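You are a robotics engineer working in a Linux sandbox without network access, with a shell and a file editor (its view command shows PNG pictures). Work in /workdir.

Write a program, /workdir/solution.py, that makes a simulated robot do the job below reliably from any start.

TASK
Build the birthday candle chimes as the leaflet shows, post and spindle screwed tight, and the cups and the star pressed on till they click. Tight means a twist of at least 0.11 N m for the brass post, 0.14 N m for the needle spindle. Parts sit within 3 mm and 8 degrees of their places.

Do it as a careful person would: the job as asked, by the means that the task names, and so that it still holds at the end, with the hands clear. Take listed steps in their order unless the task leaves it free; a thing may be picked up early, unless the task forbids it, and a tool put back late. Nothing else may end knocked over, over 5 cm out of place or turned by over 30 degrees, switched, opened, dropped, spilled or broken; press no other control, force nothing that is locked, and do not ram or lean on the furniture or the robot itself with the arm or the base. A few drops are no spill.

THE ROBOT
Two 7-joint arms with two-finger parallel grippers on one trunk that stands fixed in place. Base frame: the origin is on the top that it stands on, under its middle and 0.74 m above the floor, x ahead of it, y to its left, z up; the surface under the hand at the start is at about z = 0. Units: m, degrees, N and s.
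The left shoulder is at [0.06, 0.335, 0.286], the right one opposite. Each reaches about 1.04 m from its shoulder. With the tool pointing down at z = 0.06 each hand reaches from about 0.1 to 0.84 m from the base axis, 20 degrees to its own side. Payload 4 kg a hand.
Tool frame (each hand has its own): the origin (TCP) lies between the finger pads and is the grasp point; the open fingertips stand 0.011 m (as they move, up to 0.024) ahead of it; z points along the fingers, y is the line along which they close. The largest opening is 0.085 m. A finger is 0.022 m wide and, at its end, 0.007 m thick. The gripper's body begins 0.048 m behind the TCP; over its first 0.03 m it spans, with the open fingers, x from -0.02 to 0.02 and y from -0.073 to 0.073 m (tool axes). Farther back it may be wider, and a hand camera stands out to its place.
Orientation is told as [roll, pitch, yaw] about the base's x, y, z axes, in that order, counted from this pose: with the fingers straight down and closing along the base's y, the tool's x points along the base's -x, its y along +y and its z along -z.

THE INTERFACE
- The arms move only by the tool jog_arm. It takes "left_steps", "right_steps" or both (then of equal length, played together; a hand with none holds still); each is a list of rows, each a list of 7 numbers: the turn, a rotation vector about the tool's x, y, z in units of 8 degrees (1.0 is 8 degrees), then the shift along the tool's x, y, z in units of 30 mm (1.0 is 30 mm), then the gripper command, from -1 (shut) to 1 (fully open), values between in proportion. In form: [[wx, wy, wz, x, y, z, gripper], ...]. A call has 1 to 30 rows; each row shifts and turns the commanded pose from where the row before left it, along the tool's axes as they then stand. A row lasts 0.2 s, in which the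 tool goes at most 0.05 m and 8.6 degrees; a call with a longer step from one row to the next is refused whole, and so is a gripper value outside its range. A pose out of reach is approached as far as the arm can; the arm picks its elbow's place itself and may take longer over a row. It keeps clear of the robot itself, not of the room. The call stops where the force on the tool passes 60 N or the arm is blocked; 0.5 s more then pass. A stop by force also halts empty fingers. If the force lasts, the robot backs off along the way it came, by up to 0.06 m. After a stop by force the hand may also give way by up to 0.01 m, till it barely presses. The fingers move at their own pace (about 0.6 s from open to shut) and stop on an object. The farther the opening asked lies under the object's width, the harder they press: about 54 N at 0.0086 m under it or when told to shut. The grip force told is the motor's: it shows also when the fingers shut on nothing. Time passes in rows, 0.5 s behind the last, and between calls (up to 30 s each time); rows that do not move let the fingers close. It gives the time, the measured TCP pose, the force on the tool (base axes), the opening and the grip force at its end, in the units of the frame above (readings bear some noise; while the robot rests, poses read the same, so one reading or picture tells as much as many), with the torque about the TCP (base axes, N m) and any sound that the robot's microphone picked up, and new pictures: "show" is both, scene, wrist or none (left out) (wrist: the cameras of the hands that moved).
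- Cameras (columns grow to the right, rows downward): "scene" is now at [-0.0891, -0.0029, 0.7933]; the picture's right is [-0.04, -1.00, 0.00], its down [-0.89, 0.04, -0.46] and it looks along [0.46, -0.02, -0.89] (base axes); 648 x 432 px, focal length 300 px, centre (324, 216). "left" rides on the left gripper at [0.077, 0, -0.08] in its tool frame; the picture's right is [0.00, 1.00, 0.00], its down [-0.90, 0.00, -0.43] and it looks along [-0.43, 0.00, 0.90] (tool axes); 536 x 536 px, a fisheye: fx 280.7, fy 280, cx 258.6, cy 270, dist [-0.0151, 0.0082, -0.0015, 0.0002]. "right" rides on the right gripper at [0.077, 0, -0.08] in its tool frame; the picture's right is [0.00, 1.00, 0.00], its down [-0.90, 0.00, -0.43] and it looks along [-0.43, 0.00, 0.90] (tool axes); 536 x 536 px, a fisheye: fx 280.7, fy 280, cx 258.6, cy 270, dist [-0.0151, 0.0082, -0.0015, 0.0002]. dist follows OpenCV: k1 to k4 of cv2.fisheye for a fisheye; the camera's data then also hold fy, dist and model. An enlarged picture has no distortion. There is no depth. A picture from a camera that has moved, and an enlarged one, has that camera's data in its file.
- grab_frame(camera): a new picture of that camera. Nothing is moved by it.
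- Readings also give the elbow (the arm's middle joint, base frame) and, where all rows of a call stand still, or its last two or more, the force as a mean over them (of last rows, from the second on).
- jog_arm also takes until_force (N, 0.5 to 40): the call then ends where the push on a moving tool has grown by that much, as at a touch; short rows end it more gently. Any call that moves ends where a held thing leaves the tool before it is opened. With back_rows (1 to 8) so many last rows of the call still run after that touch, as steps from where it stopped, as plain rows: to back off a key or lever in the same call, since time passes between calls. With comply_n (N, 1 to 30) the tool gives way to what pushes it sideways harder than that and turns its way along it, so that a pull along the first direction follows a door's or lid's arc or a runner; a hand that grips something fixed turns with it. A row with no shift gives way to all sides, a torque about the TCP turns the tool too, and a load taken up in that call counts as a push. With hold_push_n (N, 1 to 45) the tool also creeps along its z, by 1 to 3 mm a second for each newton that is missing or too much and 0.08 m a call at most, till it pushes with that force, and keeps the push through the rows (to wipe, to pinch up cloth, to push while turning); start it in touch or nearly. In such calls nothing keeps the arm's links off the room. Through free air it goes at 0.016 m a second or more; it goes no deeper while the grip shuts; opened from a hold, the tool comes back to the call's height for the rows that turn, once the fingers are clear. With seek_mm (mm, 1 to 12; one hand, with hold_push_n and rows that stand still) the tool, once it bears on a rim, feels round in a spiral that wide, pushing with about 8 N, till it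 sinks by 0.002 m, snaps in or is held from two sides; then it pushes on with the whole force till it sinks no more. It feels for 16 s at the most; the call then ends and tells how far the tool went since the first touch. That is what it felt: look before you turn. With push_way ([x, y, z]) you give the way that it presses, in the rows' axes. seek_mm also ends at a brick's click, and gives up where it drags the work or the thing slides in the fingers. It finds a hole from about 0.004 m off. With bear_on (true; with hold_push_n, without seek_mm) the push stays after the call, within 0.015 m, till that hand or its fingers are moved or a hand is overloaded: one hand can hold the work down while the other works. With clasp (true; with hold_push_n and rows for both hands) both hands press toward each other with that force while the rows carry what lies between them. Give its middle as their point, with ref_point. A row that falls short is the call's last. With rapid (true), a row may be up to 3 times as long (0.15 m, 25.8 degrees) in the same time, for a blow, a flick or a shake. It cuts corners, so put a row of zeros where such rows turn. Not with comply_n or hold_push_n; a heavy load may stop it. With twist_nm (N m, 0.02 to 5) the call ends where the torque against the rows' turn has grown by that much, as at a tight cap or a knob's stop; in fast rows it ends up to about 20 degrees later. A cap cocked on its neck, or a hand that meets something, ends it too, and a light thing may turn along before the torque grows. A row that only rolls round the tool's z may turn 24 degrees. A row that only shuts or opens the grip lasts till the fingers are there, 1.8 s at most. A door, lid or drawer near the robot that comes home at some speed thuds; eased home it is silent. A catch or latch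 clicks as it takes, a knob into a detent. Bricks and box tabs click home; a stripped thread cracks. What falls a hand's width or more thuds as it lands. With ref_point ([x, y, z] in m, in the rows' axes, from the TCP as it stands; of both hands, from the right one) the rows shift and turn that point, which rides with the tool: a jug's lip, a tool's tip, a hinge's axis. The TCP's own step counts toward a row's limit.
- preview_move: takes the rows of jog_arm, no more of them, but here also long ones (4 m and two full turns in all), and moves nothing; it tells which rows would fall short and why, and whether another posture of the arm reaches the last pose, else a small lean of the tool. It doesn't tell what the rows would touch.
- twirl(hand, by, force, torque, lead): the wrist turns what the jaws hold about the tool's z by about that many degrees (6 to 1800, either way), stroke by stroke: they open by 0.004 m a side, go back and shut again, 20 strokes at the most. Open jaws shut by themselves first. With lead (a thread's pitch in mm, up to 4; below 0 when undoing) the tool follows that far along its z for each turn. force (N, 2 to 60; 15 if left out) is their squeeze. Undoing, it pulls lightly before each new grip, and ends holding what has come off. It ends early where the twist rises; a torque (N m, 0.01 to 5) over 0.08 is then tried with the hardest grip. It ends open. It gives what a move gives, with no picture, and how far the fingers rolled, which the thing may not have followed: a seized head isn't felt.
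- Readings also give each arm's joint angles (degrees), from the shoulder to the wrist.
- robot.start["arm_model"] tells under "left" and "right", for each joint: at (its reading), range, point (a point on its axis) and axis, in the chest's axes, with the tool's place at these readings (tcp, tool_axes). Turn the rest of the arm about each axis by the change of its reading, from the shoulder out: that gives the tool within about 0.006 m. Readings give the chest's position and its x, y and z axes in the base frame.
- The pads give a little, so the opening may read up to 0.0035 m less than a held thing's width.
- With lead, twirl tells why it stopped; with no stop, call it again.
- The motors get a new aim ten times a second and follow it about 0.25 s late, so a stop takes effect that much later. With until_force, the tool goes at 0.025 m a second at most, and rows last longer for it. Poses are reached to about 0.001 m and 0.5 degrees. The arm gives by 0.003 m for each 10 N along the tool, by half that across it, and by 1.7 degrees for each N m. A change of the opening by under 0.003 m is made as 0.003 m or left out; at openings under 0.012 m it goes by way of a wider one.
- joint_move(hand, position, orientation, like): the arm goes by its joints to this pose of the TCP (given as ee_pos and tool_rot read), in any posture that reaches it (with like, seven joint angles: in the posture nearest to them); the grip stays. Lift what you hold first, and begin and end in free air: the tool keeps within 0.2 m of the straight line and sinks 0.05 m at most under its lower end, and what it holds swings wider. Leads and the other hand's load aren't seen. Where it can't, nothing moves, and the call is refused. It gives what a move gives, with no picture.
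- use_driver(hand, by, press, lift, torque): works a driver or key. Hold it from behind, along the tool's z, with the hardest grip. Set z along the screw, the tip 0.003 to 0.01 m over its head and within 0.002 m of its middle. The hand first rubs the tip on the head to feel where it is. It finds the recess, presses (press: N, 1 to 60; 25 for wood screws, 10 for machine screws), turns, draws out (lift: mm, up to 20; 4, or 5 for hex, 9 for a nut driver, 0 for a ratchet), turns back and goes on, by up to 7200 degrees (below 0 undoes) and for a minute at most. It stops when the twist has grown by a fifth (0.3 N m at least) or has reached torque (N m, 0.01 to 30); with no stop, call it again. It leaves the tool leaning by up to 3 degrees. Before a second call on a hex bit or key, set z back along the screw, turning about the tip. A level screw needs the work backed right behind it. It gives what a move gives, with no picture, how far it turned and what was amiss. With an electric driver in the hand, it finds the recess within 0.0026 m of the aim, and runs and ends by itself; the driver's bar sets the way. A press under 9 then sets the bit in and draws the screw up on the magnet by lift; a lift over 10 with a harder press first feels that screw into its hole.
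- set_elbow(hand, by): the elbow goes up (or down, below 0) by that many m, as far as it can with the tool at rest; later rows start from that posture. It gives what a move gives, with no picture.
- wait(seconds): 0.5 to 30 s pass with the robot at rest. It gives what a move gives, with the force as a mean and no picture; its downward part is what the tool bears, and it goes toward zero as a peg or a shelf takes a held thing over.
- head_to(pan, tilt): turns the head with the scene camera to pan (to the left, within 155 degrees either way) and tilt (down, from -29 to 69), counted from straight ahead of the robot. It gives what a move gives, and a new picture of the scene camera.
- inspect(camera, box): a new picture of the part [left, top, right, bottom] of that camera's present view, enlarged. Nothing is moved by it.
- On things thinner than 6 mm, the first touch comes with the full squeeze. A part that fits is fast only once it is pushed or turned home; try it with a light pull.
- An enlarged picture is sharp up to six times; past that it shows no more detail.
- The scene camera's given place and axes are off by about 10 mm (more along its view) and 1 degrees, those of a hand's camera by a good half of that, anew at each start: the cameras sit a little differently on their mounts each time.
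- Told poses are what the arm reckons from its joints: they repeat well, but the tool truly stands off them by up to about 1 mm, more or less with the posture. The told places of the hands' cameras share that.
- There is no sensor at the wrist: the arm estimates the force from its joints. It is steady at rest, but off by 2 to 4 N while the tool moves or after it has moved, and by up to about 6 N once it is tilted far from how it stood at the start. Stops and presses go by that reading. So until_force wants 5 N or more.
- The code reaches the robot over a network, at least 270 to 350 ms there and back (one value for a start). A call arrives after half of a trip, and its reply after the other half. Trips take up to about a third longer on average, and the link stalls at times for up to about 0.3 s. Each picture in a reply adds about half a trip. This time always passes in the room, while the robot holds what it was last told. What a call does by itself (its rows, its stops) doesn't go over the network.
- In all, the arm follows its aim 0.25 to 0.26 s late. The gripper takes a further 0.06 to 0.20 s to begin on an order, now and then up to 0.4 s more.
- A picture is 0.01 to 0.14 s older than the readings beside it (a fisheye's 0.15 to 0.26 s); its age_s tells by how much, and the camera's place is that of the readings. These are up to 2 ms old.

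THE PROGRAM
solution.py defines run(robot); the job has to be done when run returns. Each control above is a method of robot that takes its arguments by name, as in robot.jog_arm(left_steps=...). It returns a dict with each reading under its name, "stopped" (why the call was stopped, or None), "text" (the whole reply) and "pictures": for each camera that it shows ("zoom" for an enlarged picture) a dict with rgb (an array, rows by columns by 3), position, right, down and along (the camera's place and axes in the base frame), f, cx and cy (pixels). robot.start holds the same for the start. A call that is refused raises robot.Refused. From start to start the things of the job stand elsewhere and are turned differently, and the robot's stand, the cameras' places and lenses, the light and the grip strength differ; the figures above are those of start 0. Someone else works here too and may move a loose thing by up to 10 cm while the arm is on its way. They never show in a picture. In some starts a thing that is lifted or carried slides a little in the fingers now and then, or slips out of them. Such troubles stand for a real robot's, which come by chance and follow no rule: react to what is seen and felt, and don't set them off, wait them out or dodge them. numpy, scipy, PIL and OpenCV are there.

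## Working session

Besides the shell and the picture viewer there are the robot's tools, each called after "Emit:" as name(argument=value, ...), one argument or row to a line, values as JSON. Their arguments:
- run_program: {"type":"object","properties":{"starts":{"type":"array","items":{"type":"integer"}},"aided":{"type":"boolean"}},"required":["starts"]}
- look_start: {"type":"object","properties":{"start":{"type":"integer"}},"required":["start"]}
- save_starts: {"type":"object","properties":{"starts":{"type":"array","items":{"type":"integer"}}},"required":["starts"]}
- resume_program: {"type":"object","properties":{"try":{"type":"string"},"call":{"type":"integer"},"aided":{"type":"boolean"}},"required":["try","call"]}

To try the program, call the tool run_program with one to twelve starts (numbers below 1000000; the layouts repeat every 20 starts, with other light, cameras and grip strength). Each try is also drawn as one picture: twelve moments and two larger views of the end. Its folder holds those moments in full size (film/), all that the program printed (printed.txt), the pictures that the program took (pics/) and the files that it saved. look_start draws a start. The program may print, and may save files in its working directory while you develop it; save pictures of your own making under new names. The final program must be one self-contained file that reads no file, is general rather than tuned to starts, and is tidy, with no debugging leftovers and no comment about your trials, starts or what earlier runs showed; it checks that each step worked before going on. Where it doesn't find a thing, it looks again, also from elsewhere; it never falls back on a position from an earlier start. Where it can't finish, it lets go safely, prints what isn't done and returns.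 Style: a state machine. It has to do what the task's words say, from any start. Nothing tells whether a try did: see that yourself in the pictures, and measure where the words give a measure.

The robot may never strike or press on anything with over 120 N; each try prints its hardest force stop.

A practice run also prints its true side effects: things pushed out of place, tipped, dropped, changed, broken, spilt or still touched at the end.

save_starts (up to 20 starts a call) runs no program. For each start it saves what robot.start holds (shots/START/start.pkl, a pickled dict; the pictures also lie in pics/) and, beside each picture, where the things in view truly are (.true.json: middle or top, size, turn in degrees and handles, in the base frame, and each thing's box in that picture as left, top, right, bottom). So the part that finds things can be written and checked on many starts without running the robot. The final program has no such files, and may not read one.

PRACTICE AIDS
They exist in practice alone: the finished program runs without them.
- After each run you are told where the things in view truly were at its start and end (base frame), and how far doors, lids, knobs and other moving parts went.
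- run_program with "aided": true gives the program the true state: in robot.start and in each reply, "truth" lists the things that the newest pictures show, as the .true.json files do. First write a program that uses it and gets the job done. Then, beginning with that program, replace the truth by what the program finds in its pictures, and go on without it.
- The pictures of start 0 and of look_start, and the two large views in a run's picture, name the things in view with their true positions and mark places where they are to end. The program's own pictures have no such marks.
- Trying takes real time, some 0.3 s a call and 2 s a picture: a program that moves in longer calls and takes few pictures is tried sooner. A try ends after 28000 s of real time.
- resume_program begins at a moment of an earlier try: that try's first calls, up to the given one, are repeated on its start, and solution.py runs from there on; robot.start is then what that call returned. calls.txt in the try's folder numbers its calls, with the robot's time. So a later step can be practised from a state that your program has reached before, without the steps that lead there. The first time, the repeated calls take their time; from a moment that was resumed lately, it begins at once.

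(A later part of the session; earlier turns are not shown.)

```bash
cd /workdir; cat dev/src/g_hand.py
```

```text
# The hands

NEAR = 35  # how many mm short of a part the hand stops for a last look
LIFT = 0.03  # how far a part is lifted straight up before it is carried


class Trouble(Exception):
    """Something did not go as planned."""


class Cramped(Trouble):
    """An arm has no room to go on."""


def fingertip(opening):
    """How many mm the fingertips stand ahead of the TCP."""
    return np.interp(opening, [21, 38, 60, 85], [23.5, 22.7, 19.1, 10.9])


class Hand:
    """Boxes in the tool's frame that hold the hand between two openings, its load and all that is behind them.

    A box is given by its least and greatest x, its least and greatest y to either side, and its front.
    """

    def __init__(self, closed, opened, load=None):
        inner, outer, tip = closed / 2, opened / 2, fingertip(closed)
        boxes = [(-11, 11, inner, outer + 7.5, tip), (-7.5, 7.5, inner, outer + 14, tip - 6.5),
                 (-14, 14, inner, outer + 32, tip - 38), (-22, 22, -77, 77, -46),
                 (-58, 102, -20, 20, -78), (-42, 42, -42, 42, -95), (-47, 82, -52, 52, -126)]
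        self.boxes = np.array(boxes, np.float32) * MM
        if load is not None:
            (left, _, _), (right, side, front) = load.min(0), np.maximum(load, load * [1, -1, 1]).max(0)
            self.boxes = np.vstack([self.boxes, np.float32([left, right, -side, side, front])])
        self.corners = np.array([(x, side * y, box[4]) for box in self.boxes
                                 for x in box[:2] for y in box[2:4] for side in (1, -1)])

    def corners_at(self, tools):
        return self.corners @ np.swapaxes(tools[..., :3, :3], -1, -2) + tools[..., None, :3, 3]

    def gaps(self, tools, points):
        """For each pose of the tool, how far the nearest of the points lies outside the boxes."""
        gaps, points = [], np.float32(points.T)
        for some in np.array_split(np.float32(tools), len(tools) // 20 + 1):
            x, y, z = np.moveaxis(np.swapaxes(some[:, :3, :3], 1, 2) @ (points - some[:, :3, 3:]), 1, 0)
            y = np.abs(y)
            outside = (functools.reduce(np.maximum, (x0 - x, x - x1, y0 - y, y - y1, z - front))
                       for x0, x1, y0, y1, front in self.boxes)
            gaps.append(np.maximum(functools.reduce(np.minimum, outside), -0.41 - z).min(1, initial=1))
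        return np.concatenate(gaps)

    def way_up(self, tool, obstacles):
        """The pose, or one behind it, from which the hand rises best clear of things, and the gap that it keeps."""
        backs = np.array([tool @ at(0, 0, -distance) for distance in range(0, 101 if tool[2, 2] > -0.998 else 1, 20)])
        columns = np.array([[raised(pose, height) for height in np.arange(0, 0.2, 0.02)] for pose in backs])
        gaps = self.gaps(columns.reshape(-1, 4, 4), obstacles).reshape(len(backs), -1)
        gaps = np.minimum(gaps.min(1), np.minimum.accumulate(gaps[:, 0] - min(gaps[0, 0] - 0.008, 0)))
        best = np.minimum(gaps, 0.008).argmax()
        return backs[best], gaps[best]

    def hides(self, points, eye):
        hidden = np.zeros(len(points), bool)
        for (x0, x1, y0, y1, front), side in itertools.product(self.boxes[:4], (1, -1)):
            near, far, _ = through_box(points, eye, np.array([x0 - MM, side * (y0 - MM / 2), -0.08]),
                                       np.array([x1 + MM, side * (y1 + MM), front + MM]))
            hidden |= far > near
        return hidden


def crowding(margin):
    """No cost from a margin of 1 upward, and an endless one where there is no margin."""
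    return np.where(margin > 0, 2 * (1 - np.minimum(margin, 1)) ** 2, np.inf)


def lean_and_yaw(tool):
    lean = swing(-Z, tool[:3, 2])
    return lean, heading(Rotation.from_rotvec(-lean).apply(-tool[:3, 0]))


def stepped(start, end, shift, turn):
    """Poses on the straight way to the end, at most so many mm and degrees apart."""
    twist, (far, round_) = between(start, end), apart(start, end)
    count = max(1, math.ceil(far / shift), math.ceil(round_ / turn))
    return [nudge(start, twist * k / count) for k in range(1, count + 1)]


class Arm:
    UPPER, FORE, HAND = 0.421, 0.3145, 0.3095
    CRUISE = 0.125  # the least height of the hand and its load on their way
    AHEAD = 0.58  # how far ahead they swing at most, unless they start or end farther

    def __init__(self, robot, side):
        self.robot, self.side, self.sign = robot, side, 1 if side == "left" else -1
        self.shoulder = np.array([0.06, 0.335 * self.sign, 0.286])
        self.home = frame([0.24, 0.71 * self.sign, 0.36]) @ turned("z", 180) @ DOWN
        self.opening, self.load, self.held = 85, None, None
        self.snapped = self.cramped = self.calibrated = False
        self.note(robot.start)
        self.lens = robot.start["pictures"][side]
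        axes = Rotation.from_matrix(np.transpose([self.lens[axis] for axis in ("right", "down", "along")]))
        self.camera = inv(self.pose) @ frame(self.lens["position"], axes.as_matrix())

    def note(self, reply):
        """Takes in a reply's readings."""
        def reading(name):
            return np.array(reply[f"{self.side}_{name}"], float)

        self.pose = frame(reading("ee_pos"), rot("xyz", reading("tool_rot"))) @ DOWN
        self.width, self.squeeze = reading("width") / MM, reading("finger_force")
        self.force, self.torque = reading("contact_force"), reading("ft_torque")
        self.swivel, self.roll = self.sign * reading("joint angles")[[2, 6]]
        self.snapped |= bool(re.search(r"heard:.*(snap|click)", reply.get("text", "")))
        if self.load:
            self.load.pose = self.pose @ self.held
            if self.squeeze < 4 or self.width < self.opening + 0.5:
                lost, self.load = self.load, None
                raise Trouble(f"the {lost.kind.name} has left the fingers")

    def close_on(self, grip):
        self.open_to(grip.width - grip.squeeze)
        if self.squeeze < 5 or abs(self.width - grip.width) > 3:
            width = self.width
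            self.open_to(grip.opening)
            raise Trouble(f"the fingers closed to {width:.0f} mm instead of {grip.width:.0f} mm")

    def take(self, part, grasp):
        """Counts the part as held. Closing has centred it between the fingers."""
        self.load, self.held = part, inv(grasp)
        self.held[[0, 2], 3] += (inv(self.pose) @ part.pose @ grasp)[[0, 2], 3]

    @property
    def hand(self):
        return Hand(self.width, self.width, apply(self.held, self.load.kind.shape.points) if self.load else None)

    # Moving

    def row(self, turn=(0, 0, 0), shift=(0, 0, 0), opening=None):
        grip = (self.opening if opening is None else opening) / 42.5 - 1
        return [float(value) for value in (*np.divide(turn, 8), *np.divide(shift, 30), grip)]

    def rows(self, path, shift, turn):
        poses = [self.pose]
        for end in path:
            poses += stepped(poses[-1], end, shift, turn)
        twists = (between(HERE, inv(a) @ b) for a, b in zip(poses, poses[1:]))
        return [self.row(np.degrees(twist[3:]), twist[:3] / MM) for twist in twists]

    def jog(self, rows, **options):
        """Plays the rows. Tells why they were stopped, if they were."""
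        for first in range(0, len(rows), 30):
            reply = self.robot.jog_arm(**{f"{self.side}_steps": rows[first:first + 30]}, **options)
            self.note(reply)
            if "out of reach" in reply["text"] or "leant on" in reply["text"]:
                self.cramped = True
                raise Cramped(f"the {self.side} arm has no room to go on")
            if reply["stopped"]:
                return reply["stopped"]
        return None

    def move(self, *path, pace=46):
        stopped = self.jog(self.rows(path, pace, 8.3))
        if not stopped and max(apart(self.pose, path[-1])) > 3:
            stopped = self.jog(self.rows(path[-1:], pace, 8.3))
        if stopped or max(apart(self.pose, path[-1])) > 5:
            raise Trouble(f"the {self.side} hand did not get there: {stopped or 'it fell short'}")

    def settle(self, goal):
        """Goes to a goal close by, and once more if it misses by much."""
        self.move(goal, pace=8)
        if norm(between(self.pose, goal)[:2]) > 0.35 * MM:
            self.move(goal)

    def feel(self, *path, pace=1.5, force=6):
        """Goes along the path till the tool touches something. Tells whether it did."""
        return bool(self.jog(self.rows(path, pace, 2), until_force=force))

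    def rolls(self, degrees):
        count = math.ceil(abs(degrees) / 23.9)
        return [self.row(turn=(0, 0, degrees / count)) for _ in range(count)]

    def lift(self, height):
        self.jog(self.rows([raised(self.pose, height)], 8, 8))

    def wheel_about(self, axis, degrees):
        """Turns the tool clockwise about an upright axis through the point, from wherever it stands."""
        self.jog(self.rows([frame(axis) @ turned("z", -degrees) @ frame(-axis) @ self.pose], 30, 8))

    def push(self, force, **options):
        """Presses straight down."""
        self.jog([self.row()] * 5, hold_push_n=force, push_way=(-self.pose[2, :3]).tolist(), **options)

    def ease(self, force):
        """Rises till the tool presses down with little more than that force."""
        for _ in range(3):
            if self.force[2] > force + 5:
                self.lift(0.25 * MM * (self.force[2] - force))

    def open_to(self, opening):
        if opening != self.opening:
            self.opening = min(opening, 85)
            self.jog([self.row()])

    def let_go(self, opening):
        self.load = None
        self.open_to(opening)

    def back_off(self):
        self.move(self.pose @ at(0, 0, -NEAR), pace=12)

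    def twist_about(self, axis):
        """The torque on the resting tool about an upright axis through the point."""
        return (self.torque + np.cross(self.pose[:3, 3] - axis, self.force))[2]

    # Finding the way

    def wrist(self, tools):
        return tools[..., :3, 3] - self.HAND * tools[..., :3, 2] - self.shoulder

    def ahead(self, tools):
        """How far ahead of the robot the hand or the wrist stands at each pose of the tool."""
        wrist = self.wrist(tools) + self.shoulder
        return np.maximum(self.hand.corners_at(tools)[..., 0].max(-1), wrist[..., 0] + 0.05)

    def wrist_angles(self, tools):
        """How far the wrist is bent and rolled when the elbow is up."""
        wrist = self.wrist(tools)
        reach, way = norm(wrist, axis=-1, keepdims=True), unit(wrist)
        along = (self.UPPER ** 2 - self.FORE ** 2 + reach ** 2) / (2 * reach)
        up = np.sqrt(np.maximum(self.UPPER ** 2 - along ** 2, 0))
        forearm = wrist - along * way - up * unit(Z - way * way[..., 2:])
        hinge = np.cross(tools[..., :3, 2], forearm)
        return angle(forearm, tools[..., :3, 2]), heading([(hinge * tools[..., :3, k]).sum(-1) for k in (1, 0)])

    def strain(self, tools):
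        """How awkward each pose of the tool is for the arm; endless where it is out of reach."""
        wrist, (bend, roll) = self.wrist(tools), self.wrist_angles(tools)
        reach, out = norm(wrist, axis=-1), wrist[..., 0] + 1j * self.sign * wrist[..., 1]
        to_other_shoulder = abs(out * np.clip((-0.67j / out).real, 0, 1) + 0.67j)
        margins = [(reach - 0.25) / 0.06, (0.73 - reach) / 0.07, (112 - bend) / 25, bend / 30, (165 - abs(roll)) / 45,
                   (abs(out) - 0.04) / 0.12, (out.real + np.maximum(out.imag - 0.1, 0)) / 0.15,
                   (to_other_shoulder - 0.11) / 0.09]
        return crowding(np.array(margins)).sum(0)

    def effort(self, tools):
        """The strain of working at each pose, which includes coming down to it."""
        above = tools.copy()
        above[..., 2, 3] = np.maximum(tools[..., 2, 3] + 0.06, 0.17)
        return (self.strain(tools) + self.strain(above)) / 2

    def arc(self, start, end, turn, via_upright):
        """Poses at cruising height or over it that carry the wrist round the shoulder, while the tool turns so far."""
        (lean, yaw), (last_lean, _) = lean_and_yaw(start), lean_and_yaw(end)
        first, last = (complex(*self.wrist(pose)[:2]) for pose in (start, end))
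        poses = []
        for share in np.linspace(0, 1, 11):
            weights = np.clip(np.array([1 - share, share]) * (1 + via_upright) - via_upright, 0, 1)
            leaning = Rotation.from_rotvec(weights @ [lean, last_lean]).as_matrix()
            pose = frame(turn=leaning @ rot("z", yaw + share * turn)) @ DOWN
            wrist = first * (last / first) ** share
            pose[:3, 3] = self.shoulder + [wrist.real, wrist.imag, 0] + self.HAND * pose[:3, 2]
            pose[2, 3] = start[2, 3] + share * (end[2, 3] - start[2, 3])
            poses.append(pose)
        poses = np.array(poses)
        ahead = self.ahead(poses)
        poses[:, 0, 3] -= (ahead - max(self.AHEAD, ahead[0], ahead[-1])).clip(0)
        poses[:, 2, 3] += (self.CRUISE - self.hand.corners_at(poses)[..., 2].min(-1)).clip(0)
        return poses

    def best_arc(self, start, end):
        """The arc that strains the arm least and keeps the wrist's roll in range."""
        def cost(option):
            poses, turn, via_upright = option
            rolls = np.unwrap(self.wrist_angles(np.concatenate([[self.pose], poses, [end]]))[1], period=360)
            beyond = np.abs(self.roll + rolls - rolls[0]).max() - 150
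            return np.minimum(self.strain(poses), 6).mean() + max(beyond, 0) / 15 + abs(turn) / 900 + 0.5 * via_upright

        least = wrap(lean_and_yaw(end)[1] - lean_and_yaw(start)[1])
        ways = itertools.product((least, least + 360, least - 360), (False, True))
        return min(((self.arc(start, end, *way), *way) for way in ways), key=cost)[0]

    def ways(self, goal, obstacles):
        """Poses that lead up, over the things and down to the goal: first at one height, then as low as they can."""
        hand, tall = self.hand, obstacles[obstacles[:, 2] > 0.09]
        start, end = (hand.way_up(pose, obstacles)[0] for pose in (self.pose, goal))
        low = self.best_arc(start, end)
        for stretch in (low[k:k + 2] for k in range(len(low) - 1)):
            for height in np.arange(0.1, 0.44, 0.02):
                stretch[:, 2, 3] = np.maximum(stretch[:, 2, 3], height)
                if hand.gaps(np.array([stretch[0], *stepped(*stretch, 25, 12)]), tall).min() > 0.015:
                    break
        level = [raised(pose, max(0, low[1:-1, 2, 3].max() - pose[2, 3])) for pose in low]
        for arc in level, low:
            path = [self.pose]
            for pose in start, *arc, end, goal:
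                if max(apart(path[-1], pose)) > 12 or pose is goal:
                    path.append(pose)
            yield path[1:]

    def attempt(self, *path, pace=30):
        """Goes along the path as far as the arm has room. Tells whether that was all the way."""
        with contextlib.suppress(Cramped):
            self.jog(self.rows(path, pace, 8.3))
        return apart(self.pose, path[-1])[0] < 8

    def rise(self, height, obstacles):
        """Goes up clear of things. Where the arm has no room for that, it edges toward the middle of its reach."""
        for _ in range(5):
            clear = self.hand.way_up(self.pose, obstacles)[0]
            if self.attempt(clear, raised(clear, max(0, height - clear[2, 3]))):
                return
            ways = heading(0.42 * X - self.wrist(self.pose)) + np.array([0, 25, -25, 50, -50, 75, -75])
            asides = np.array([frame([*step, 0]) @ self.pose for step in ring(0.04, ways)])
            free = asides[self.hand.gaps(asides, obstacles) > 6 * MM]
            if not len(free) or not self.attempt(free[0]):
                return

    def unwind(self, goal, obstacles):
        """Brings the arm back into its elbow-up posture, high above the table and toward the goal."""
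        self.rise(0.4, obstacles)
        if self.pose[2, 3] < 0.3:
            raise Trouble(f"the {self.side} hand cannot rise")
        way = float(np.clip(heading(self.wrist(goal)), -50, 50))
        place = [*(self.shoulder[:2] + ring(0.42, way)[0]).tolist(), 0.4]
        self.note(self.robot.joint_move(hand=self.side, position=place, orientation=[0, 0, wrap(180 + way)],
                                        like=[-self.sign * way, 15, 0, 75, 0, 90, 0]))
        self.cramped = False

    def route(self, goal, obstacles):
        """The way to the goal, if the arm can go it."""
        if self.cramped or abs(self.swivel) > 55 and not self.load:
            self.unwind(goal, obstacles)
        for path in self.ways(goal, obstacles):
            with contextlib.suppress(self.robot.Refused):
                preview = self.robot.preview_move(**{f"{self.side}_steps": self.rows(path, 1000, 90)})
                if "every row is in reach" in preview["text"]:
                    return path
        return None

    def travel(self, goals, obstacles):
        """Goes to the first of the goals that it can reach, and tells which that is."""
        for _ in range(2):
            for number, goal in enumerate(goals):
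                path = self.route(goal, obstacles)
                if path:
                    self.move(*path)
                    return number
            self.cramped = True
        raise Trouble(f"the {self.side} arm finds no way there")

    # Looking

    def vantage(self, spot, distance, slant, yaw, lean=0):
        """The tool's pose from which the camera sees the spot so far off and so many degrees toward the fingers."""
        seen = self.camera[:3, 3] + distance * rot("y", -slant) @ Z
        return frame(spot) @ turned("yz", [-lean, yaw]) @ DOWN @ frame(-seen)

    def look(self, spot, span):
        """An enlarged picture of what lies about the spot."""
        local = apply(inv(self.pose @ self.camera), spot)
        rays = (local[:2] + ring(span / 2 * math.sqrt(2), [45, 135, 225, 315])) / max(local[2], 0.02)
        radii = np.arctan(norm(rays, axis=1, keepdims=True)) * self.lens["f"]
        pixels = unit(rays) * radii + (self.lens["cx"], self.lens["cy"])
        size = min(self.lens["rgb"].shape[:2])
        half = int(np.clip(np.abs(pixels - pixels.mean(0)).mean(), size / 12, size / 2))
        column, row = np.clip(pixels.mean(0), half, size - half).astype(int).tolist()
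        reply = self.robot.inspect(camera=self.side, box=[column - half, row - half, column + half, row + half])
        picture = reply["pictures"]["zoom"]
        return View(picture["rgb"], self.pose @ self.camera, picture["f"], (picture["cx"] - 0.5, picture["cy"] - 0.5),
                    [(Hand(self.width, self.width), self.pose)])
```

```bash
cd /workdir; cat dev/src/h_plan.py dev/src/c_parts.py
```

```text
# Planning grasps

Plan = namedtuple("Plan", "cost arm grip grasp place")
Plan.__doc__ = """How to pick a part up: the tool's pose in the part's frame, and at the seat if it can go there."""
TURNS = np.arange(0, 360, 15)
SLANTS = -60, -52, -45, -30, -15, 0, 15, 30, 45, 52, 60, 68, 75, 90
OVERTURNED = 105  # the tilt from which a part is set upright before it goes to its seat


def grasp(grip, turn, slant, across, depth):
    """The tool's pose in a part's frame.

    The tool is turned about the part's axis and slanted from it. The middle of the gripped
    stretch lies so many mm across the pads and so deep between them.
    """
    return (at(0, 0, (grip.low + grip.high) / 2) @ turned("yz", [slant, turn]) @ DOWN
            @ at(-across, 0, depth - fingertip(grip.width)))


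def from_the_top(grip, turn):
    return grasp(grip, turn, 0, 0, (grip.high - grip.low) / 2)


@functools.cache
def grasps(kind, slants):
    """The tool's poses in the part's frame by turn and style, and what each costs for being a poor hold."""
    grip, points = kind.grip, kind.shape.points
    stretch = np.linspace(grip.low, grip.high, 20)[:, None] * MM * Z
    styles, costs = [], []
    for slant, across, depth in itertools.product(slants, (0, -4, 4, -7, 7, -9, 9), (-1, 0.5, 2, 3, 4.5, 6, 8, 12)):
        style = grasp(grip, 0, slant, across, depth)
        x, _, z = apply(inv(style), stretch).T / MM
        inset = np.minimum(11 - np.abs(x), fingertip(grip.width) - z)
        covered = np.clip(inset / 4, 0, 1).mean() * max(1, (grip.high - grip.low) / 16)
        if covered > 0.3:
            styles.append(style)
            costs.append(2 * max(0, 1 - covered) + (across / 12) ** 2 + 0.3 * (slant < 0))
    tools = np.array([turned("z", turn) for turn in TURNS])[:, None] @ styles
    hand, gaps = Hand(grip.width + 6, grip.opening), np.full(tools.shape[:2], -1.0)
    for row, turn in enumerate(TURNS):
        if turn in grip.turns:
            own = apply(turned("z", -turn), points)
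            own[np.abs(own[:, 1]) < (grip.width / 2 + 0.3) * MM, 1] = 0
            gaps[row] = hand.gaps(np.array(styles), own) if kind.period or not row else gaps[0]
    return tools, costs + crowding((gaps - 0.3 * MM) / (2 * MM))


class Surroundings:
    """What the hand has to keep clear of."""

    def __init__(self, things, cards):
        self.things = things
        points = np.vstack([np.zeros((0, 3)), *(thing.points for thing in things)])
        self.sides = np.array([points[:, 1].min(initial=0) - 0.02, points[:, 1].max(initial=0) + 0.02])
        self.wall = cards[:, 0].min(initial=0.55) + 0.2
        self.points = np.vstack([points[points[:, 2] > 2 * MM], cards])
        self.coarse = self.points[np.unique(np.round(self.points / 0.008), axis=0, return_index=True)[1]]

    def near(self, spot):
        """The points that a hand at the spot could meet: all close ones, and fewer of the tall far ones."""
        distances = norm(self.coarse - spot, axis=1)
        far = (distances > 0.05) & (distances < 0.45) & (self.coarse[:, 2] > max(0.026, spot[2] - 0.04))
        return np.vstack([self.points[norm(self.points - spot, axis=1) < 0.055], self.coarse[far]])

    def costs(self, arm, grip, tools, costs=0):
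        """What it costs to have the hand on a part at each of the poses; endless where it cannot be.

        Nothing is known of the table beyond the kit's sides, so the hand keeps high there if it can.
        """
        hand, lean = grip.hand, angle(tools[..., :3, 2], -Z)
        corners = hand.corners_at(tools)
        beyond = np.maximum(self.sides[0] - corners[..., 1], corners[..., 1] - self.sides[1]) * (corners[..., 2] < 0.14)
        costs = (costs + arm.effort(tools) + np.where(lean < 80, (lean / 50) ** 2, np.inf)
                 + crowding((self.wall - 0.06 - (arm.wrist(tools) + arm.shoulder)[..., 0]) / 0.08)
                 + (beyond.max(-1).clip(0) / 0.05) ** 2 + ((0.08 - corners[..., 0].min(-1)).clip(0) / 0.05) ** 2)
        gaps = corners[..., 2].min(-1)
        hopeful = (gaps > 0) & np.isfinite(costs)
        if hopeful.any():
            spot = apply(tools[hopeful][costs[hopeful].argmin()], 0.015 * Z)
            heights = corners[hopeful][..., 2] - ground(self.things, corners[hopeful])
            gaps[hopeful] = np.minimum(heights.min(-1), hand.gaps(tools[hopeful], self.near(spot)))
        return costs + crowding(hopeful * (gaps - 0.7 * MM) / (3.5 * MM))

    def hemmed_in(self, grip, tool):
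        """What it costs that there is little room to come down to the tool's pose, or to lift a part from it."""
        gap = min(grip.hand.way_up(pose, self.coarse)[1] for pose in (tool @ at(0, 0, -NEAR), raised(tool, LIFT)))
        return np.clip((0.006 - gap) / 0.003, 0, 6)


def alike(tools, tool):
    """Which of the poses are turned nearly as the one."""
    return (tools[..., :3, :3] * tool[:3, :3]).sum((-1, -2)) > 1 + 2 * math.cos(math.radians(25))


def best_apart(costs, tools, count):
    """The indices of up to so many cheap poses, no two of them turned nearly alike."""
    costs = costs.copy()
    for _ in range(count):
        best = np.unravel_index(costs.argmin(), costs.shape)
        if np.isfinite(costs[best]):
            yield best
            costs[alike(tools, tools[best])] = np.inf


def easiest(arm, tools, costs):
    """The few best of the tool's poses. Of two that cost the same, the one with less rolling comes first."""
    return [tools[best] for best in best_apart(costs + abs(arm.wrist_angles(tools)[1] - arm.roll) / 300, tools, 4)]


def spins(kind):
    """Which turns about its axis a part may have in its seat."""
    return TURNS % 90 == 0 if kind.period else TURNS >= 0


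def levelled(part):
    """The part's pose. A turned part is taken to lie with its y axis level."""
    axis = part.pose[:3, 2]
    return part.pose if part.kind.period else frame(part.pose[:3, 3], rot("yz", [angle(axis, Z), heading(axis)]))


def plans(arm, part, seat, around):
    """Grasps that suit both where the part lies and its seat, and some that only serve to lay it elsewhere."""
    grip, (tools, costs) = part.kind.grip, grasps(part.kind, SLANTS)
    picks, places = levelled(part) @ tools, raised(seat.pose, seat.step.loose * MM) @ tools
    picking = around.costs(arm, grip, picks, costs)
    placing = around.costs(arm, grip, places, np.where(np.isfinite(picking.min(0)), 0, np.inf))
    first, last = arm.wrist_angles(picks)[1], arm.wrist_angles(places)[1]
    both = picking[:, None] + placing + (abs(first - arm.roll)[:, None] + abs(last - first[:, None])) / 400
    turns = np.arange(len(TURNS))
    both[~spins(part.kind)[turns - turns[:, None]]] = np.inf
    for turn, style in best_apart(both.min(1), picks, 4):
        costs = both[turn, :, style]
        pick, place = picks[turn, style], places[costs.argmin(), style]
        cost = costs.min() + around.hemmed_in(grip, pick) + around.hemmed_in(grip, place)
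        yield Plan(cost, arm, grip, inv(part.pose) @ pick, place)
    for best in best_apart(picking, picks, 3):
        yield Plan(picking[best] + around.hemmed_in(grip, picks[best]), arm, grip, inv(part.pose) @ picks[best], None)


def righted(part, grip, grasp):
    """How a part is turned as it is laid down: as it lay or, if it is overturned, as upright as the hand can get it."""
    if part.tilt < OVERTURNED:
        return part.pose[:3, :3]
    ups = rot("yz", list(itertools.product(range(120, 181, 5), TURNS))) @ Z @ grasp[:3, :3].T
    lowest = (part.kind.shape.points @ ups.T).min(0)
    clear = (grip.hand.corners_at(grasp) @ ups.T).min(0) > lowest + 2 * MM
    return tipped(HERE, ups[(ups[:, 2] + 2 * clear).argmax()], Z)[:3, :3]


def pinch(tip, points):
    """The width and the tool's pose for fingertips there, and how poor the hold is. None if the pads would not hold."""
    x, y, z = apply(inv(tip), points).T / MM
    met, near = (abs(x) < 8) & (z < -1.5), (abs(x) < 13) & (z < 1)
    if not met.any() or not 10 < np.ptp(y[near]) < min(np.ptp(y[met]) + 1, 70):
        return None
    low, high = y[met].min(), y[met].max()
    contacts = [np.c_[x, z][met & (abs(y - side) < 0.8)] for side in (low, high)]
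    first, second = (contact.mean(0) for contact in contacts)
    skew, depth = norm(first - second) / (high - low), min(-contact[:, 1].min() for contact in contacts)
    tool = tip @ at(0, (low + high) / 2, -fingertip(high - low))
    poor = 3 / depth + 6 * skew + ((first + second)[0] / 16) ** 2 + 3 * (np.ptp(y[near]) - (high - low))
    return (high - low, tool, poor) if skew < 0.25 else None


def pinches(arm, part, around):
    """Grasps wherever the pads meet a part from opposite sides. They serve to lay it elsewhere."""
    points, span, found = part.points, int(part.kind.shape.radius / MM / 3) + 3, []
    for lean in (45, -45, 55, -55) * bool(part.tilt > OVERTURNED + 30) + (0, 25, -25, 40, -40):
        for turn in TURNS + heading(part.pose[:, 2]):
            foot = frame([*part.middle[:2], points[:, 2].min()]) @ turned("z", turn)
            if np.isinf(arm.effort(foot @ turned("y", lean) @ DOWN @ at(0, 0, -28))):
                continue
            for across, height in itertools.product(3 * np.arange(-span, span + 1), (2.5, 5, 9, 14.5, 17)):
                hold = pinch(foot @ at(across, 0, height + abs(lean) / 6) @ turned("y", lean) @ DOWN, points)
                if hold:
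                    grip, tool = Grip(hold[0], 4), hold[1]
                    cost = around.costs(arm, grip, tool[None], hold[2] + (across / 25) ** 2 + height % 12 / 10)[0]
                    if part.tilt > OVERTURNED and np.isfinite(cost):
                        cost += max(0, angle(righted(part, grip, inv(part.pose) @ tool)[:, 2], Z) - 55) / 12
                    found.append(Plan(cost, arm, grip, inv(part.pose) @ tool, None))
        if any(plan.cost < 4 for plan in found):
            break
    if found:
        for best, in best_apart(np.array([plan.cost for plan in found]), np.array([plan.grasp for plan in found]), 4):
            plan = found[best]
            yield plan._replace(cost=plan.cost + around.hemmed_in(plan.grip, part.pose @ plan.grasp))


def retakes(arms, lying, seat, around):
    """For a part that lies in the open: an arm, a pose of its tool on the part that suits the seat, and the cost."""
    grip, (tools, costs) = lying.kind.grip, grasps(lying.kind, SLANTS)
    picks = levelled(lying) @ tools
    lowest = grip.hand.corners_at(picks)[..., 2].min(-1)
    costs = costs + crowding((lowest - 0.7 * MM) / (3.5 * MM)) + (angle(picks[..., :3, 2], -Z) / 50) ** 2
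    for arm in arms:
        placing = around.costs(arm, grip, seat.pose @ tools[spins(lying.kind)], np.where(costs.min(0) < 9, 0, np.inf))
        for best in best_apart(costs + placing.min(0), picks, 3):
            yield arm, picks[best], (costs + placing.min(0))[best]


def open_spots(radius, around):
    """Level spots among the kit with room for a part of that radius, and what each costs for being crowded."""
    spots = np.mgrid[0.18:0.46:0.03, around.sides[0] + 0.06:around.sides[1] - 0.06:0.03, :1].reshape(3, -1).T
    rims = ground(around.things, spots[:, None] + np.c_[ring(radius + 0.015, TURNS), 0 * TURNS])
    spots[:, 2] = rims[:, 0]
    spots = spots[(np.ptp(rims, axis=1) == 0) & (spots[:, 2] < 0.02)]

    def room(height):
        offsets = (around.coarse - spot for spot in spots)
        return np.array([norm(off[off[:, 2] > height, :2], axis=1).min(initial=1) for off in offsets])

    return spots, crowding((room(0.002) - radius) / 0.04) + 2 * crowding(room(0.12) / 0.14)


def lay_downs(arm, arms, turn, seat, around):
    """Poses of the tool that put the held part, so turned, down where and so heading that it is easy to take up."""
    kind, hold = arm.load.kind, Grip(arm.width)
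    spots, costs = open_spots(kind.shape.radius, around)
    places = np.array([frame(spot) for spot in spots]).reshape(-1, 1, 4, 4) @ [turned("z", yaw) for yaw in TURNS]
    tools = places @ resting(kind, turn, 0) @ inv(arm.held)
    lying = Thing(kind, resting(kind, nearest_rest(kind, frame(turn=turn))[:3, :3], 0))
    again = list(retakes(arms, lying, seat, around))
    rough = functools.reduce(np.minimum, (cost + other.effort(places @ pick) for other, pick, cost in again), 20)
    hopeful = np.argsort((rough + costs[:, None] + arm.effort(tools)).min(1))[:25]

    def retaking(poses):
        costs = (around.costs(other, kind.grip, poses @ raised(pick, 5 * MM), cost) for other, pick, cost in again)
        return functools.reduce(np.minimum, costs, 20)

    costs = [costs[k] + around.costs(arm, hold, raised(tools[k], 4 * MM)) + retaking(places[k]) for k in hopeful]
    return easiest(arm, tools[hopeful], np.array(costs)) if costs else []


# The parts

ROOM = 9  # how many mm wider than a part the fingers open


@dataclass(frozen=True)
class Grip:
    """Where the pads close on a part. Lengths are in mm."""
    width: float
    squeeze: float = 0  # how much less than the width the fingers are told to open
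    low: float = 0  # the stretch of the part's axis that is gripped
    high: float = 0
    turns: tuple = tuple(range(0, 360, 15))  # the turns about the axis at which the fingers may close
    room: float = ROOM

    @property
    def opening(self):
        return self.width + self.room

    @property
    def hand(self):
        return Hand(self.width, self.opening)


@dataclass(eq=False)
class Kind:
    name: str
    shape: Shape
    count: int = 1
    tints: tuple = ()
    usual: tuple = ((0, 0),)  # roll and pitch of the ways it lies in the kit
    rests: tuple = ((0, 0),)  # roll and pitch of the ways it can lie on a flat top
    holder: float = 0  # the height at which it stands in its holder, in mm
    period: float = 0  # the turn about z after which it looks the same; 0 for a turned part
    grip: Grip = None


BRASS, COPPER, RED, WHITE, BLUE = range(5)
HOLES = [at(*place) for place in ring(60, [45, 135, 225, 315])]
PINS = [at(44, 0), at(-44, 0)]
VANE = [(7, -2.1), (58.3, -17.2), (64.4, 0), (58.3, 17.2), (7, 2.1)]
STRIKER = [(0, 0), (1.3, 0.3), (2.2, 1.3), (2.5, 2.5), (2.2, 3.7), (1.3, 4.7), (0, 5)]

BASE = Kind("base", Shape(
    Lathe([(0, 0), (85, 0), (85, 20.5), (84.6, 21.6), (83.5, 22), (0, 22)]),
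    Lathe([(0, 22), (14, 22), (14, 26), (3, 26), (3, 37), (2, 38), (0, 38)]),
    *(Lathe([(0, 21.9), (6, 22), (0, 22.1)], hole) for hole in HOLES)),
    tints=(BLUE,), period=90)
POST = Kind("post", Shape(
    Lathe([(0, 0), (11, 0), (11, 18), (6.5, 18), (6.5, 67), (11, 67), (11, 80), (3, 80), (3, 96), (2, 97), (0, 97)])),
    tints=(BRASS,), rests=((0, 0), (0, 90)), holder=12, grip=Grip(22, 6, 67, 80))
CUP = Kind("cup", Shape(
    Lathe([(0, 0), (3.7, 0), (5, 1.3), (5, 12), (18, 12), (18, 13.5), (10, 13.5), (10, 33), (8.3, 33), (7, 31.7),
           (7, 14), (0, 14)])),
    count=4, tints=(BRASS,), usual=((0, 0), (0, 41)), rests=((0, 0), (0, 41), (0, 112), (0, 180)),
    grip=Grip(20, 6, 14, 33))
CANDLE = Kind("candle", Shape(
    Lathe([(0, 0), (5.1, 0), (6.5, 2), (6.5, 74), (1.2, 82.7), (0, 83)])),
    count=4, tints=(RED,), rests=((0, 0), (0, 90)), holder=6, grip=Grip(13, 3, 48, 74))
BRACKET = Kind("bracket", Shape(
    Prism(oblong(103.5, 13.5), 0.5, 4.5),
    Lathe([(0, 1), (4.1, 1), (4.1, 0), (11, 0), (11, 8), (4.1, 8), (4.1, 1.1), (0, 1.1)]),
    *(Lathe([(0, 4.5), (6, 4.5), (6, 8), (2, 8), (2, 33.5), (0, 33.5)], pin) for pin in PINS)),
    tints=(WHITE,), rests=((0, 0), (110, 0)), holder=22, period=180, grip=Grip(22, 6, 0, 8, (0, 180)))
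SPINDLE = Kind("spindle", Shape(
    Lathe([(0, 0), (11, 0), (11, 18.3), (2.8, 18.3), (2.8, 84), (0.5, 88), (0, 88)])),
    tints=(BRASS, WHITE), usual=((0, 97),), rests=((0, 0), (0, 97)), grip=Grip(22, 7, 0, 18.3))
BELL = Kind("bell", Shape(
    Lathe([(0, 4), (2.7, 4), (2.7, 1), (3.6, 0), (18, 0), (18, 8), (16.6, 12.6), (12, 17), (3, 19.5), (2.7, 18.3),
           (2.7, 5), (0, 5)])),
    count=2, tints=(COPPER,), usual=((0, 0), (0, 24)), rests=((0, 0), (0, 165)), grip=Grip(36, 3.5, 0, 8))
WHEEL = Kind("wheel", Shape(
    Lathe([(0, 52), (8, 52), (8, 86.5), (2.5, 86.5), (2.5, 94), (0, 94)]),
    *(Prism(VANE, -0.3, 0.3, at(0, 0, 61.5) @ turned("xz", [25, turn])) for turn in range(0, 360, 45)),
    *(Lathe(STRIKER, at(*place)) for place in ring(69, [45, 135, 225, 315]))),
    tints=(BRASS,), rests=((0, 0), (0, 155)), holder=18, period=90, grip=Grip(16, 6, 70, 86))
STAR = Kind("star", Shape(
    Prism(ring(np.tile([20, 9], 5), range(90, 450, 36)) + (0, 27.8), -2.8, 2.8, turned("x", 90)),
    Lathe([(0, 9), (2.6, 9), (2.6, 0), (7, 0), (7, 14), (4, 20), (0, 20)])),
    tints=(BRASS,), usual=((97, 0), (97, 25), (97, -25)), rests=((0, 0), (97, 0), (0, 72), (0, 144)), period=180,
    grip=Grip(23.6, 4.6, 10.5, 12.7, (90, 270)))

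# The board's origin is under the bracket, the rack's in the middle of the row of candles.
BOARD = Kind("board", Shape(
    Prism(oblong(270, 225), 0, 12, at(65, 77.5)),
    *(Prism(oblong(8, 40), 12, 22, at(x, 0)) for x in (-37, 37)),
    *(Lathe([(0, 12), (2.5, 12), (2.5, top), (0, top)], at(x, y))
      for x, y, top in [(-45, 155, 22), (20, 75, 20), (100, 0, 26), (165, 0, 26), (120, 115, 92)])),
    period=360)
RACK = Kind("rack", Shape(
    Prism(oblong(240, 150), 0, 22, at(0, -40)),
    *(Lathe([(0, 21.9), (5.7, 22), (0, 22.1)], at(x, -80)) for x in (-90, -30, 30, 90))),
    period=360)
SLABS = BASE, BOARD, RACK


@dataclass(eq=False)
class Step:
    """A step of the leaflet. Heights are in mm above the part's final place."""
    kind: Kind
    carrier: Kind
    places: list
    entry: float  # where the part first meets its carrier
    loose: float = 0  # where it sits till it is pressed or screwed home
    hold: Grip = None  # how it is held from above for that
    twist: float = 0  # the least twist of a tight thread, in N m


STEPS = [
    Step(POST, BASE, [at(0, 0, 26)], 12, 3, Grip(22, 3, 67, 80), 0.11),
    Step(CUP, BASE, [hole @ at(0, 0, 13) for hole in HOLES], 9, 1, Grip(20, 10, 14.5, 33)),
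    Step(CANDLE, CUP, [at(0, 0, 14)], 19),
    Step(BRACKET, POST, [at(0, 0, 80)], 17),
    Step(SPINDLE, POST, [at(0, 0, 88)], 9, 6, Grip(5.8, 5.8, 36, 70, room=15), 0.14),
    Step(BELL, BRACKET, [pin @ at(0, 0, 8) for pin in PINS], 26),
    Step(WHEEL, SPINDLE, [at(0, 0, 14)], 22),
    Step(STAR, WHEEL, [at(0, 0, 86)], 8, 1, Grip(5.6, 5.6, 21.5, 45, (0, 180), room=15)),
]


class Seat(namedtuple("Seat", "step carrier number")):
    @property
    def pose(self):
        return self.carrier.pose @ self.step.places[self.number]


@dataclass(eq=False)
class Thing:
    kind: Kind
    pose: np.ndarray
    seat: Seat = None
    fast: bool = False
    moves: int = 0  # how often it was laid elsewhere
    failures: list = field(default_factory=list)  # the grasps that went wrong

    @property
    def middle(self):
        return apply(self.pose, self.kind.shape.middle)

    @property
    def points(self):
        return apply(self.pose, self.kind.shape.points)

    @property
    def tilt(self):
        return angle(self.pose[:3, 2], Z)


def joined(things):
    """The things as one shape, in the frame of the first."""
    solids = []
    for thing in things:
        for solid in map(copy.copy, thing.kind.shape.solids):
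            solid.pose = inv(things[0].pose) @ thing.pose @ solid.pose
            solid.back = inv(solid.pose)
            solids.append(solid)
    return Shape(*solids)


def ground(things, points):
    """The height of the table, or of the slab that lies on it, under each point."""
    heights = np.zeros(points.shape[:-1])
    for thing in things:
        if thing.kind in SLABS:
            slab = thing.kind.shape.solids[0]
            local = apply(inv(thing.pose @ slab.pose), points) * [1.03, 1.03, 0] + slab.high[2] / 2 * Z
            heights = np.maximum(heights, slab.inside(local) * slab.high[2])
    return heights
```

```bash
cd /workdir; cat dev/src/a_head.py dev/src/d_vision.py dev/src/e_fit.py
```

```text
"""Builds the birthday candle chimes.

The hand cameras find each part by matching its outline. A planner picks a grasp that is clear of
the surroundings both where the part lies and where it goes. A state machine works through the
leaflet's steps and checks each of them before it goes on.

Poses are 4 x 4 matrices in the base frame, in metres. Shapes are written in millimetres, with z
up from the part's foot.
"""
import contextlib
import copy
import functools
import itertools
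import math
import re
from collections import namedtuple
from dataclasses import dataclass, field, replace
from enum import Enum

import cv2
import numpy as np
from numpy.linalg import inv, norm
from scipy.optimize import least_squares
from scipy.spatial.transform import Rotation

MM = 0.001
X, Y, Z = np.eye(3)
HERE = np.eye(4)
DOWN = np.diag([-1.0, 1, -1, 1])


# Poses

def rot(axes, degrees):
    return Rotation.from_euler(axes, degrees, degrees=True).as_matrix()


def frame(place=(0, 0, 0), turn=HERE[:3, :3]):
    pose = np.eye(4)
    pose[:3, :3], pose[:3, 3] = turn, place
    return pose


def turned(axes, degrees):
    return frame(turn=rot(axes, degrees))


def apply(pose, points):
    return np.asarray(points) @ pose[:3, :3].T + pose[:3, 3]


def unit(vectors):
    return vectors / (norm(vectors, axis=-1, keepdims=True) + 1e-12)


def raised(pose, height):
    return frame(height * Z) @ pose


def nudge(pose, twist):
    """The pose shifted and turned about its own origin, along the axes it is given in."""
    return frame(pose[:3, 3] + twist[:3], Rotation.from_rotvec(twist[3:]).as_matrix() @ pose[:3, :3])


def between(a, b):
    """The twist that nudges pose a into pose b."""
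    return np.r_[b[:3, 3] - a[:3, 3], Rotation.from_matrix(b[:3, :3] @ a[:3, :3].T).as_rotvec()]


def wrap(degrees, period=360):
    return (degrees + period / 2) % period - period / 2


def heading(vector):
    return np.degrees(np.arctan2(vector[1], vector[0]))


def angle(a, b):
    return np.degrees(np.arctan2(norm(np.cross(a, b), axis=-1), (a * b).sum(-1)))


def swing(a, b):
    """The least turn, as a rotation vector, that takes direction a to direction b."""
    return unit(np.cross(a, b)) * np.radians(angle(a, b))


def tipped(pose, a, b):
    """The pose with the least turn about its origin that takes direction a to direction b."""
    return nudge(pose, np.r_[0, 0, 0, swing(a, b)])


def apart(a, b):
    """How many mm and degrees two poses differ by."""
    twist = between(a, b)
    return norm(twist[:3]) / MM, np.degrees(norm(twist[3:]))


def ring(radius, degrees):
    turn = np.radians(degrees)
    return np.c_[radius * np.cos(turn), radius * np.sin(turn)]


# Seeing

def hidden(points, eye, bodies):
    """Which of the points the bodies, each a shape and its pose, hide from the eye."""
    behind = np.zeros(len(points), bool)
    for shape, pose in bodies:
        back = inv(pose)
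        behind[~behind] = shape.hides(apply(back, points[~behind]), apply(back, eye))
    return behind


class View:
    """A pinhole picture and the pose of its camera: x right, y down, z along the view."""

    def __init__(self, rgb, pose, focal, centre, hiders=()):
        self.rgb, self.focal, self.centre, self.hiders = rgb, focal, np.array(centre), hiders
        self.pose, self.back, self.eye = pose, inv(pose), pose[:3, 3]
        self.size = np.array(rgb.shape[1::-1])
        self.gradients = {}

    def project(self, points):
        local = apply(self.back, points)
        return local[..., :2] / np.maximum(local[..., 2:], MM) * self.focal + self.centre

    def on_level(self, pixels, height):
        """The points at that height which the pixels show."""
        rays = np.c_[(pixels - self.centre) / self.focal, np.ones(len(pixels))] @ self.pose[:3, :3].T
        return self.eye + rays * (height - self.eye[2]) / rays[:, 2:]

    def frames(self, points):
        pixels = self.project(points)
        return ((pixels > 3) & (pixels < self.size - 4)).all(-1)

    def sees(self, points, things):
        seen, bodies = self.frames(points), [(thing.kind.shape, thing.pose) for thing in things]
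        seen[seen] = ~hidden(points[seen], self.eye, [*self.hiders, *bodies])
        return seen

    def gradient(self, blur):
        if blur not in self.gradients:
            lab = cv2.GaussianBlur(cv2.cvtColor(self.rgb.astype(np.float32) / 255, cv2.COLOR_RGB2Lab), (0, 0), blur)
            across, down = (cv2.Scharr(lab, -1, k, 1 - k, scale=blur / 32) for k in (1, 0))
            pairs = (across, across), (across, down), (down, down)
            self.gradients[blur] = np.dstack([np.einsum("ijk,ijk->ij", a, b) for a, b in pairs])
        return self.gradients[blur]


def edge_strength(tensor, nx, ny):
    """How much more the colour changes along the normal than across it."""
    xx, xy, yy = tensor[..., 0], tensor[..., 1], tensor[..., 2]
    along = np.maximum(xx * (nx * nx) + xy * (2 * nx * ny) + yy * (ny * ny), 0)
    return np.maximum(np.sqrt(along) - np.sqrt(np.maximum(xx + yy - along, 0)), 0)


def from_above(views, low, high, pixel):
    """Pictures from one eye, joined into the straight-down view of the table between two corners."""
    eye = views[0].eye
    size = np.ceil((np.array(high) - low)[::-1] / pixel).astype(int)
    pose = frame(eye, np.c_[-Y, -X, -Z])
    joined = View(np.zeros((*size[::-1], 3), np.uint8), pose, eye[2] / pixel, (high - eye[:2])[::-1] / pixel)
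    corners = np.array([(0, 0), (1, 0), (1, 1), (0, 1)], np.float32) * size.astype(np.float32)
    for view in sorted(views, key=lambda v: v.focal):
        warp = cv2.getPerspectiveTransform(view.project(joined.on_level(corners, 0)).astype(np.float32), corners)
        shrink = view.focal / joined.focal
        source = cv2.GaussianBlur(view.rgb, (0, 0), 0.35 * shrink) if shrink > 1.3 else view.rgb
        covered = cv2.warpPerspective(np.full(view.size[::-1], 255, np.uint8), warp, size) == 255
        joined.rgb[covered] = cv2.warpPerspective(source, warp, size)[covered]
    return joined


Fit = namedtuple("Fit", "pose information score")
FINE = 0.8 * MM


def known_to(shift, turn, axes=HERE, lever=(0, 0, 0)):
    """The information matrix of a pose known to so many mm and degrees, at a lever from its origin."""
    change = np.eye(6)
    change[:3, 3:] = np.cross(np.eye(3), lever).T
    change = np.kron(np.eye(2), axes[:3, :3].T) @ change
    return change.T / np.r_[np.ones(3) * shift * MM, np.ones(3) * np.radians(turn)] ** 2 @ change


def loosened(information, shift, turn):
    return inv(inv(information) + inv(known_to(shift, turn)))


def find_edges(shape, pose, view, others, reach):
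    """Looks for the picture's edges across those of the shape.

    Gives the edge points, how each moves in the picture, how far off the clearest edges lie there
    and how clear they are. Lengths in the picture are counted in units of the reach.
    """
    pixel = norm(apply(pose, shape.middle) - view.eye) / view.focal
    reach = max(reach / pixel, 3)
    points, ways = shape.edges(apply(inv(pose), view.eye), max(shape.radius / 20, 3 * pixel))
    points, ways = apply(pose, points), ways @ pose[:3, :3].T
    seen = view.sees(points, others) & (norm(np.cross(ways, unit(points - view.eye)), axis=1) > 0.25)
    points, ways = points[seen], ways[seen]
    if not len(points):
        return points, ways, np.zeros((0, 4)), np.zeros((0, 4))
    pixels, local = view.project(points), apply(view.back, points)
    normals = unit(view.project(points + 0.1 * MM * ways) - pixels)[:, ::-1] * [1, -1]
    steps = np.linspace(-1, 1, int(np.clip(3 * reach, 13, 61)))
    probes = (pixels[:, None] + reach * steps[:, None] * normals[:, None]).astype(np.float32)
    tensor = cv2.remap(view.gradient(1.2 if reach < 25 else 2.4), probes, None, cv2.INTER_LINEAR)
    strength = edge_strength(tensor, normals[:, :1], normals[:, 1:])
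    left, middle, right = strength[:, :-2], strength[:, 1:-1], strength[:, 2:]
    crests = middle * ((middle >= left) & (middle > right))
    best = np.arange(len(points))[:, None], np.argsort(-crests)[:, :4]
    share = (left - right)[best] / np.minimum((left - 2 * middle + right)[best], -1e-6) / 2
    offsets = steps[1 + best[1]] + np.clip(share, -0.5, 0.5) * (steps[1] - steps[0])
    slopes = np.c_[normals, -(normals * local[:, :2]).sum(1) / local[:, 2]] * view.focal / local[:, 2:] / reach
    return points, slopes @ view.pose[:3, :3].T, offsets, crests[best] ** 2 / (crests[best] ** 2 + 0.5)


def fit(shape, expected, prior, views, others=(), reach=4 * MM):
    """The pose near the expected one at which the shape's edges lie on those of the pictures.

    Each round follows many starts at once, since like edges lie side by side. The shape's size is
    free by a little, so that it is not trusted too far as a sign of distance. The score is the
    share of the edges that were found.
    """
    pose, chance, votes = expected, np.random.default_rng(0), 60
    weights = np.diag([0] * 6 + [0.005 ** -2])
    weights[:6, :6] = prior
    for width in [reach, *np.geomspace(reach, FINE, 1 + math.ceil(math.log2(reach / FINE)))]:
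        edges = [find_edges(shape, pose, view, others, width) for view in views]
        points, slopes, offsets, clear = map(np.concatenate, zip(*edges))
        if len(points) < 12:
            return Fit(expected, prior, 0)
        growth = (slopes * (points - apply(pose, shape.middle))).sum(1)
        jacobian = np.c_[slopes, np.cross(points - pose[:3, 3], slopes), growth]
        drift = np.r_[between(expected, pose), 0]
        scatter = np.linalg.cholesky(inv(weights + 25 * jacobian.T @ jacobian / len(points)))
        steps = chance.normal(size=(40, 7)) @ scatter.T * np.linspace(0, 1.5, 40)[:, None]
        for tolerance in np.geomspace(0.35, max(0.08, 0.3 * FINE / width), 7):
            misfit = offsets - (steps @ jacobian.T)[..., None]
            match = clear * np.exp(-0.5 * (misfit / tolerance) ** 2)
            weighted = jacobian.T * match.max(2)[:, None] * votes / len(points) / tolerance ** 2
            normal = weighted @ jacobian + weights
            targets = offsets[np.arange(len(points)), match.argmax(2)]
            steps = np.linalg.solve(normal, weighted @ targets[..., None] - (weights @ drift)[:, None])[..., 0]
        scores = match.max(2).mean(1)
        best = np.argmax(votes * scores - ((steps + drift) @ weights * (steps + drift)).sum(1) / 2)
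        pose = nudge(pose, steps[best, :6])
    return Fit(pose, inv(inv(normal[best])[:6, :6]), scores[best])


def camera_error(views, fits):
    """How a hand camera sits off its told pose, and the pose of the flat-lying thing it saw."""
    scales = [np.linalg.cholesky(loosened(found.information, 0.4, 0.06)).T for found in fits]

    def poses(guess):
        return nudge(HERE, guess[:6]), frame([*guess[6:8], 0], rot("z", guess[8]))

    def misfit(guess):
        error, pose = poses(guess)
        seen = [view.pose @ inv(error) @ view.back @ pose for view in views]
        return np.r_[guess[:3] / 0.01, guess[3:6] / 0.02,
                     np.ravel([scale @ between(f.pose, s) for scale, f, s in zip(scales, fits, seen)])]

    first = fits[0].pose
    guess = np.r_[np.zeros(6), first[:2, 3], heading(first[:, 0])]
    return poses(least_squares(misfit, guess, x_scale=[MM] * 8 + [0.1], loss="soft_l1").x)


def calibration(views, base):
    """A camera's error and the base's pose from views of the base, and how well each view then shows it there."""
    error = HERE

    def fits(prior, reach):
        return [fit(BASE.shape, base, prior, [view], reach=reach * MM) for view in views]

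    for prior, reach in (known_to(10, 1), 16), (known_to(5, 1), 3):
        more, base = camera_error(views, fits(prior, reach))
        views = [View(view.rgb, view.pose @ more, view.focal, view.centre, view.hiders) for view in views]
        error = error @ more
    return error, base, [found.score for found in fits(known_to(0.3, 0.2), 1)]
```

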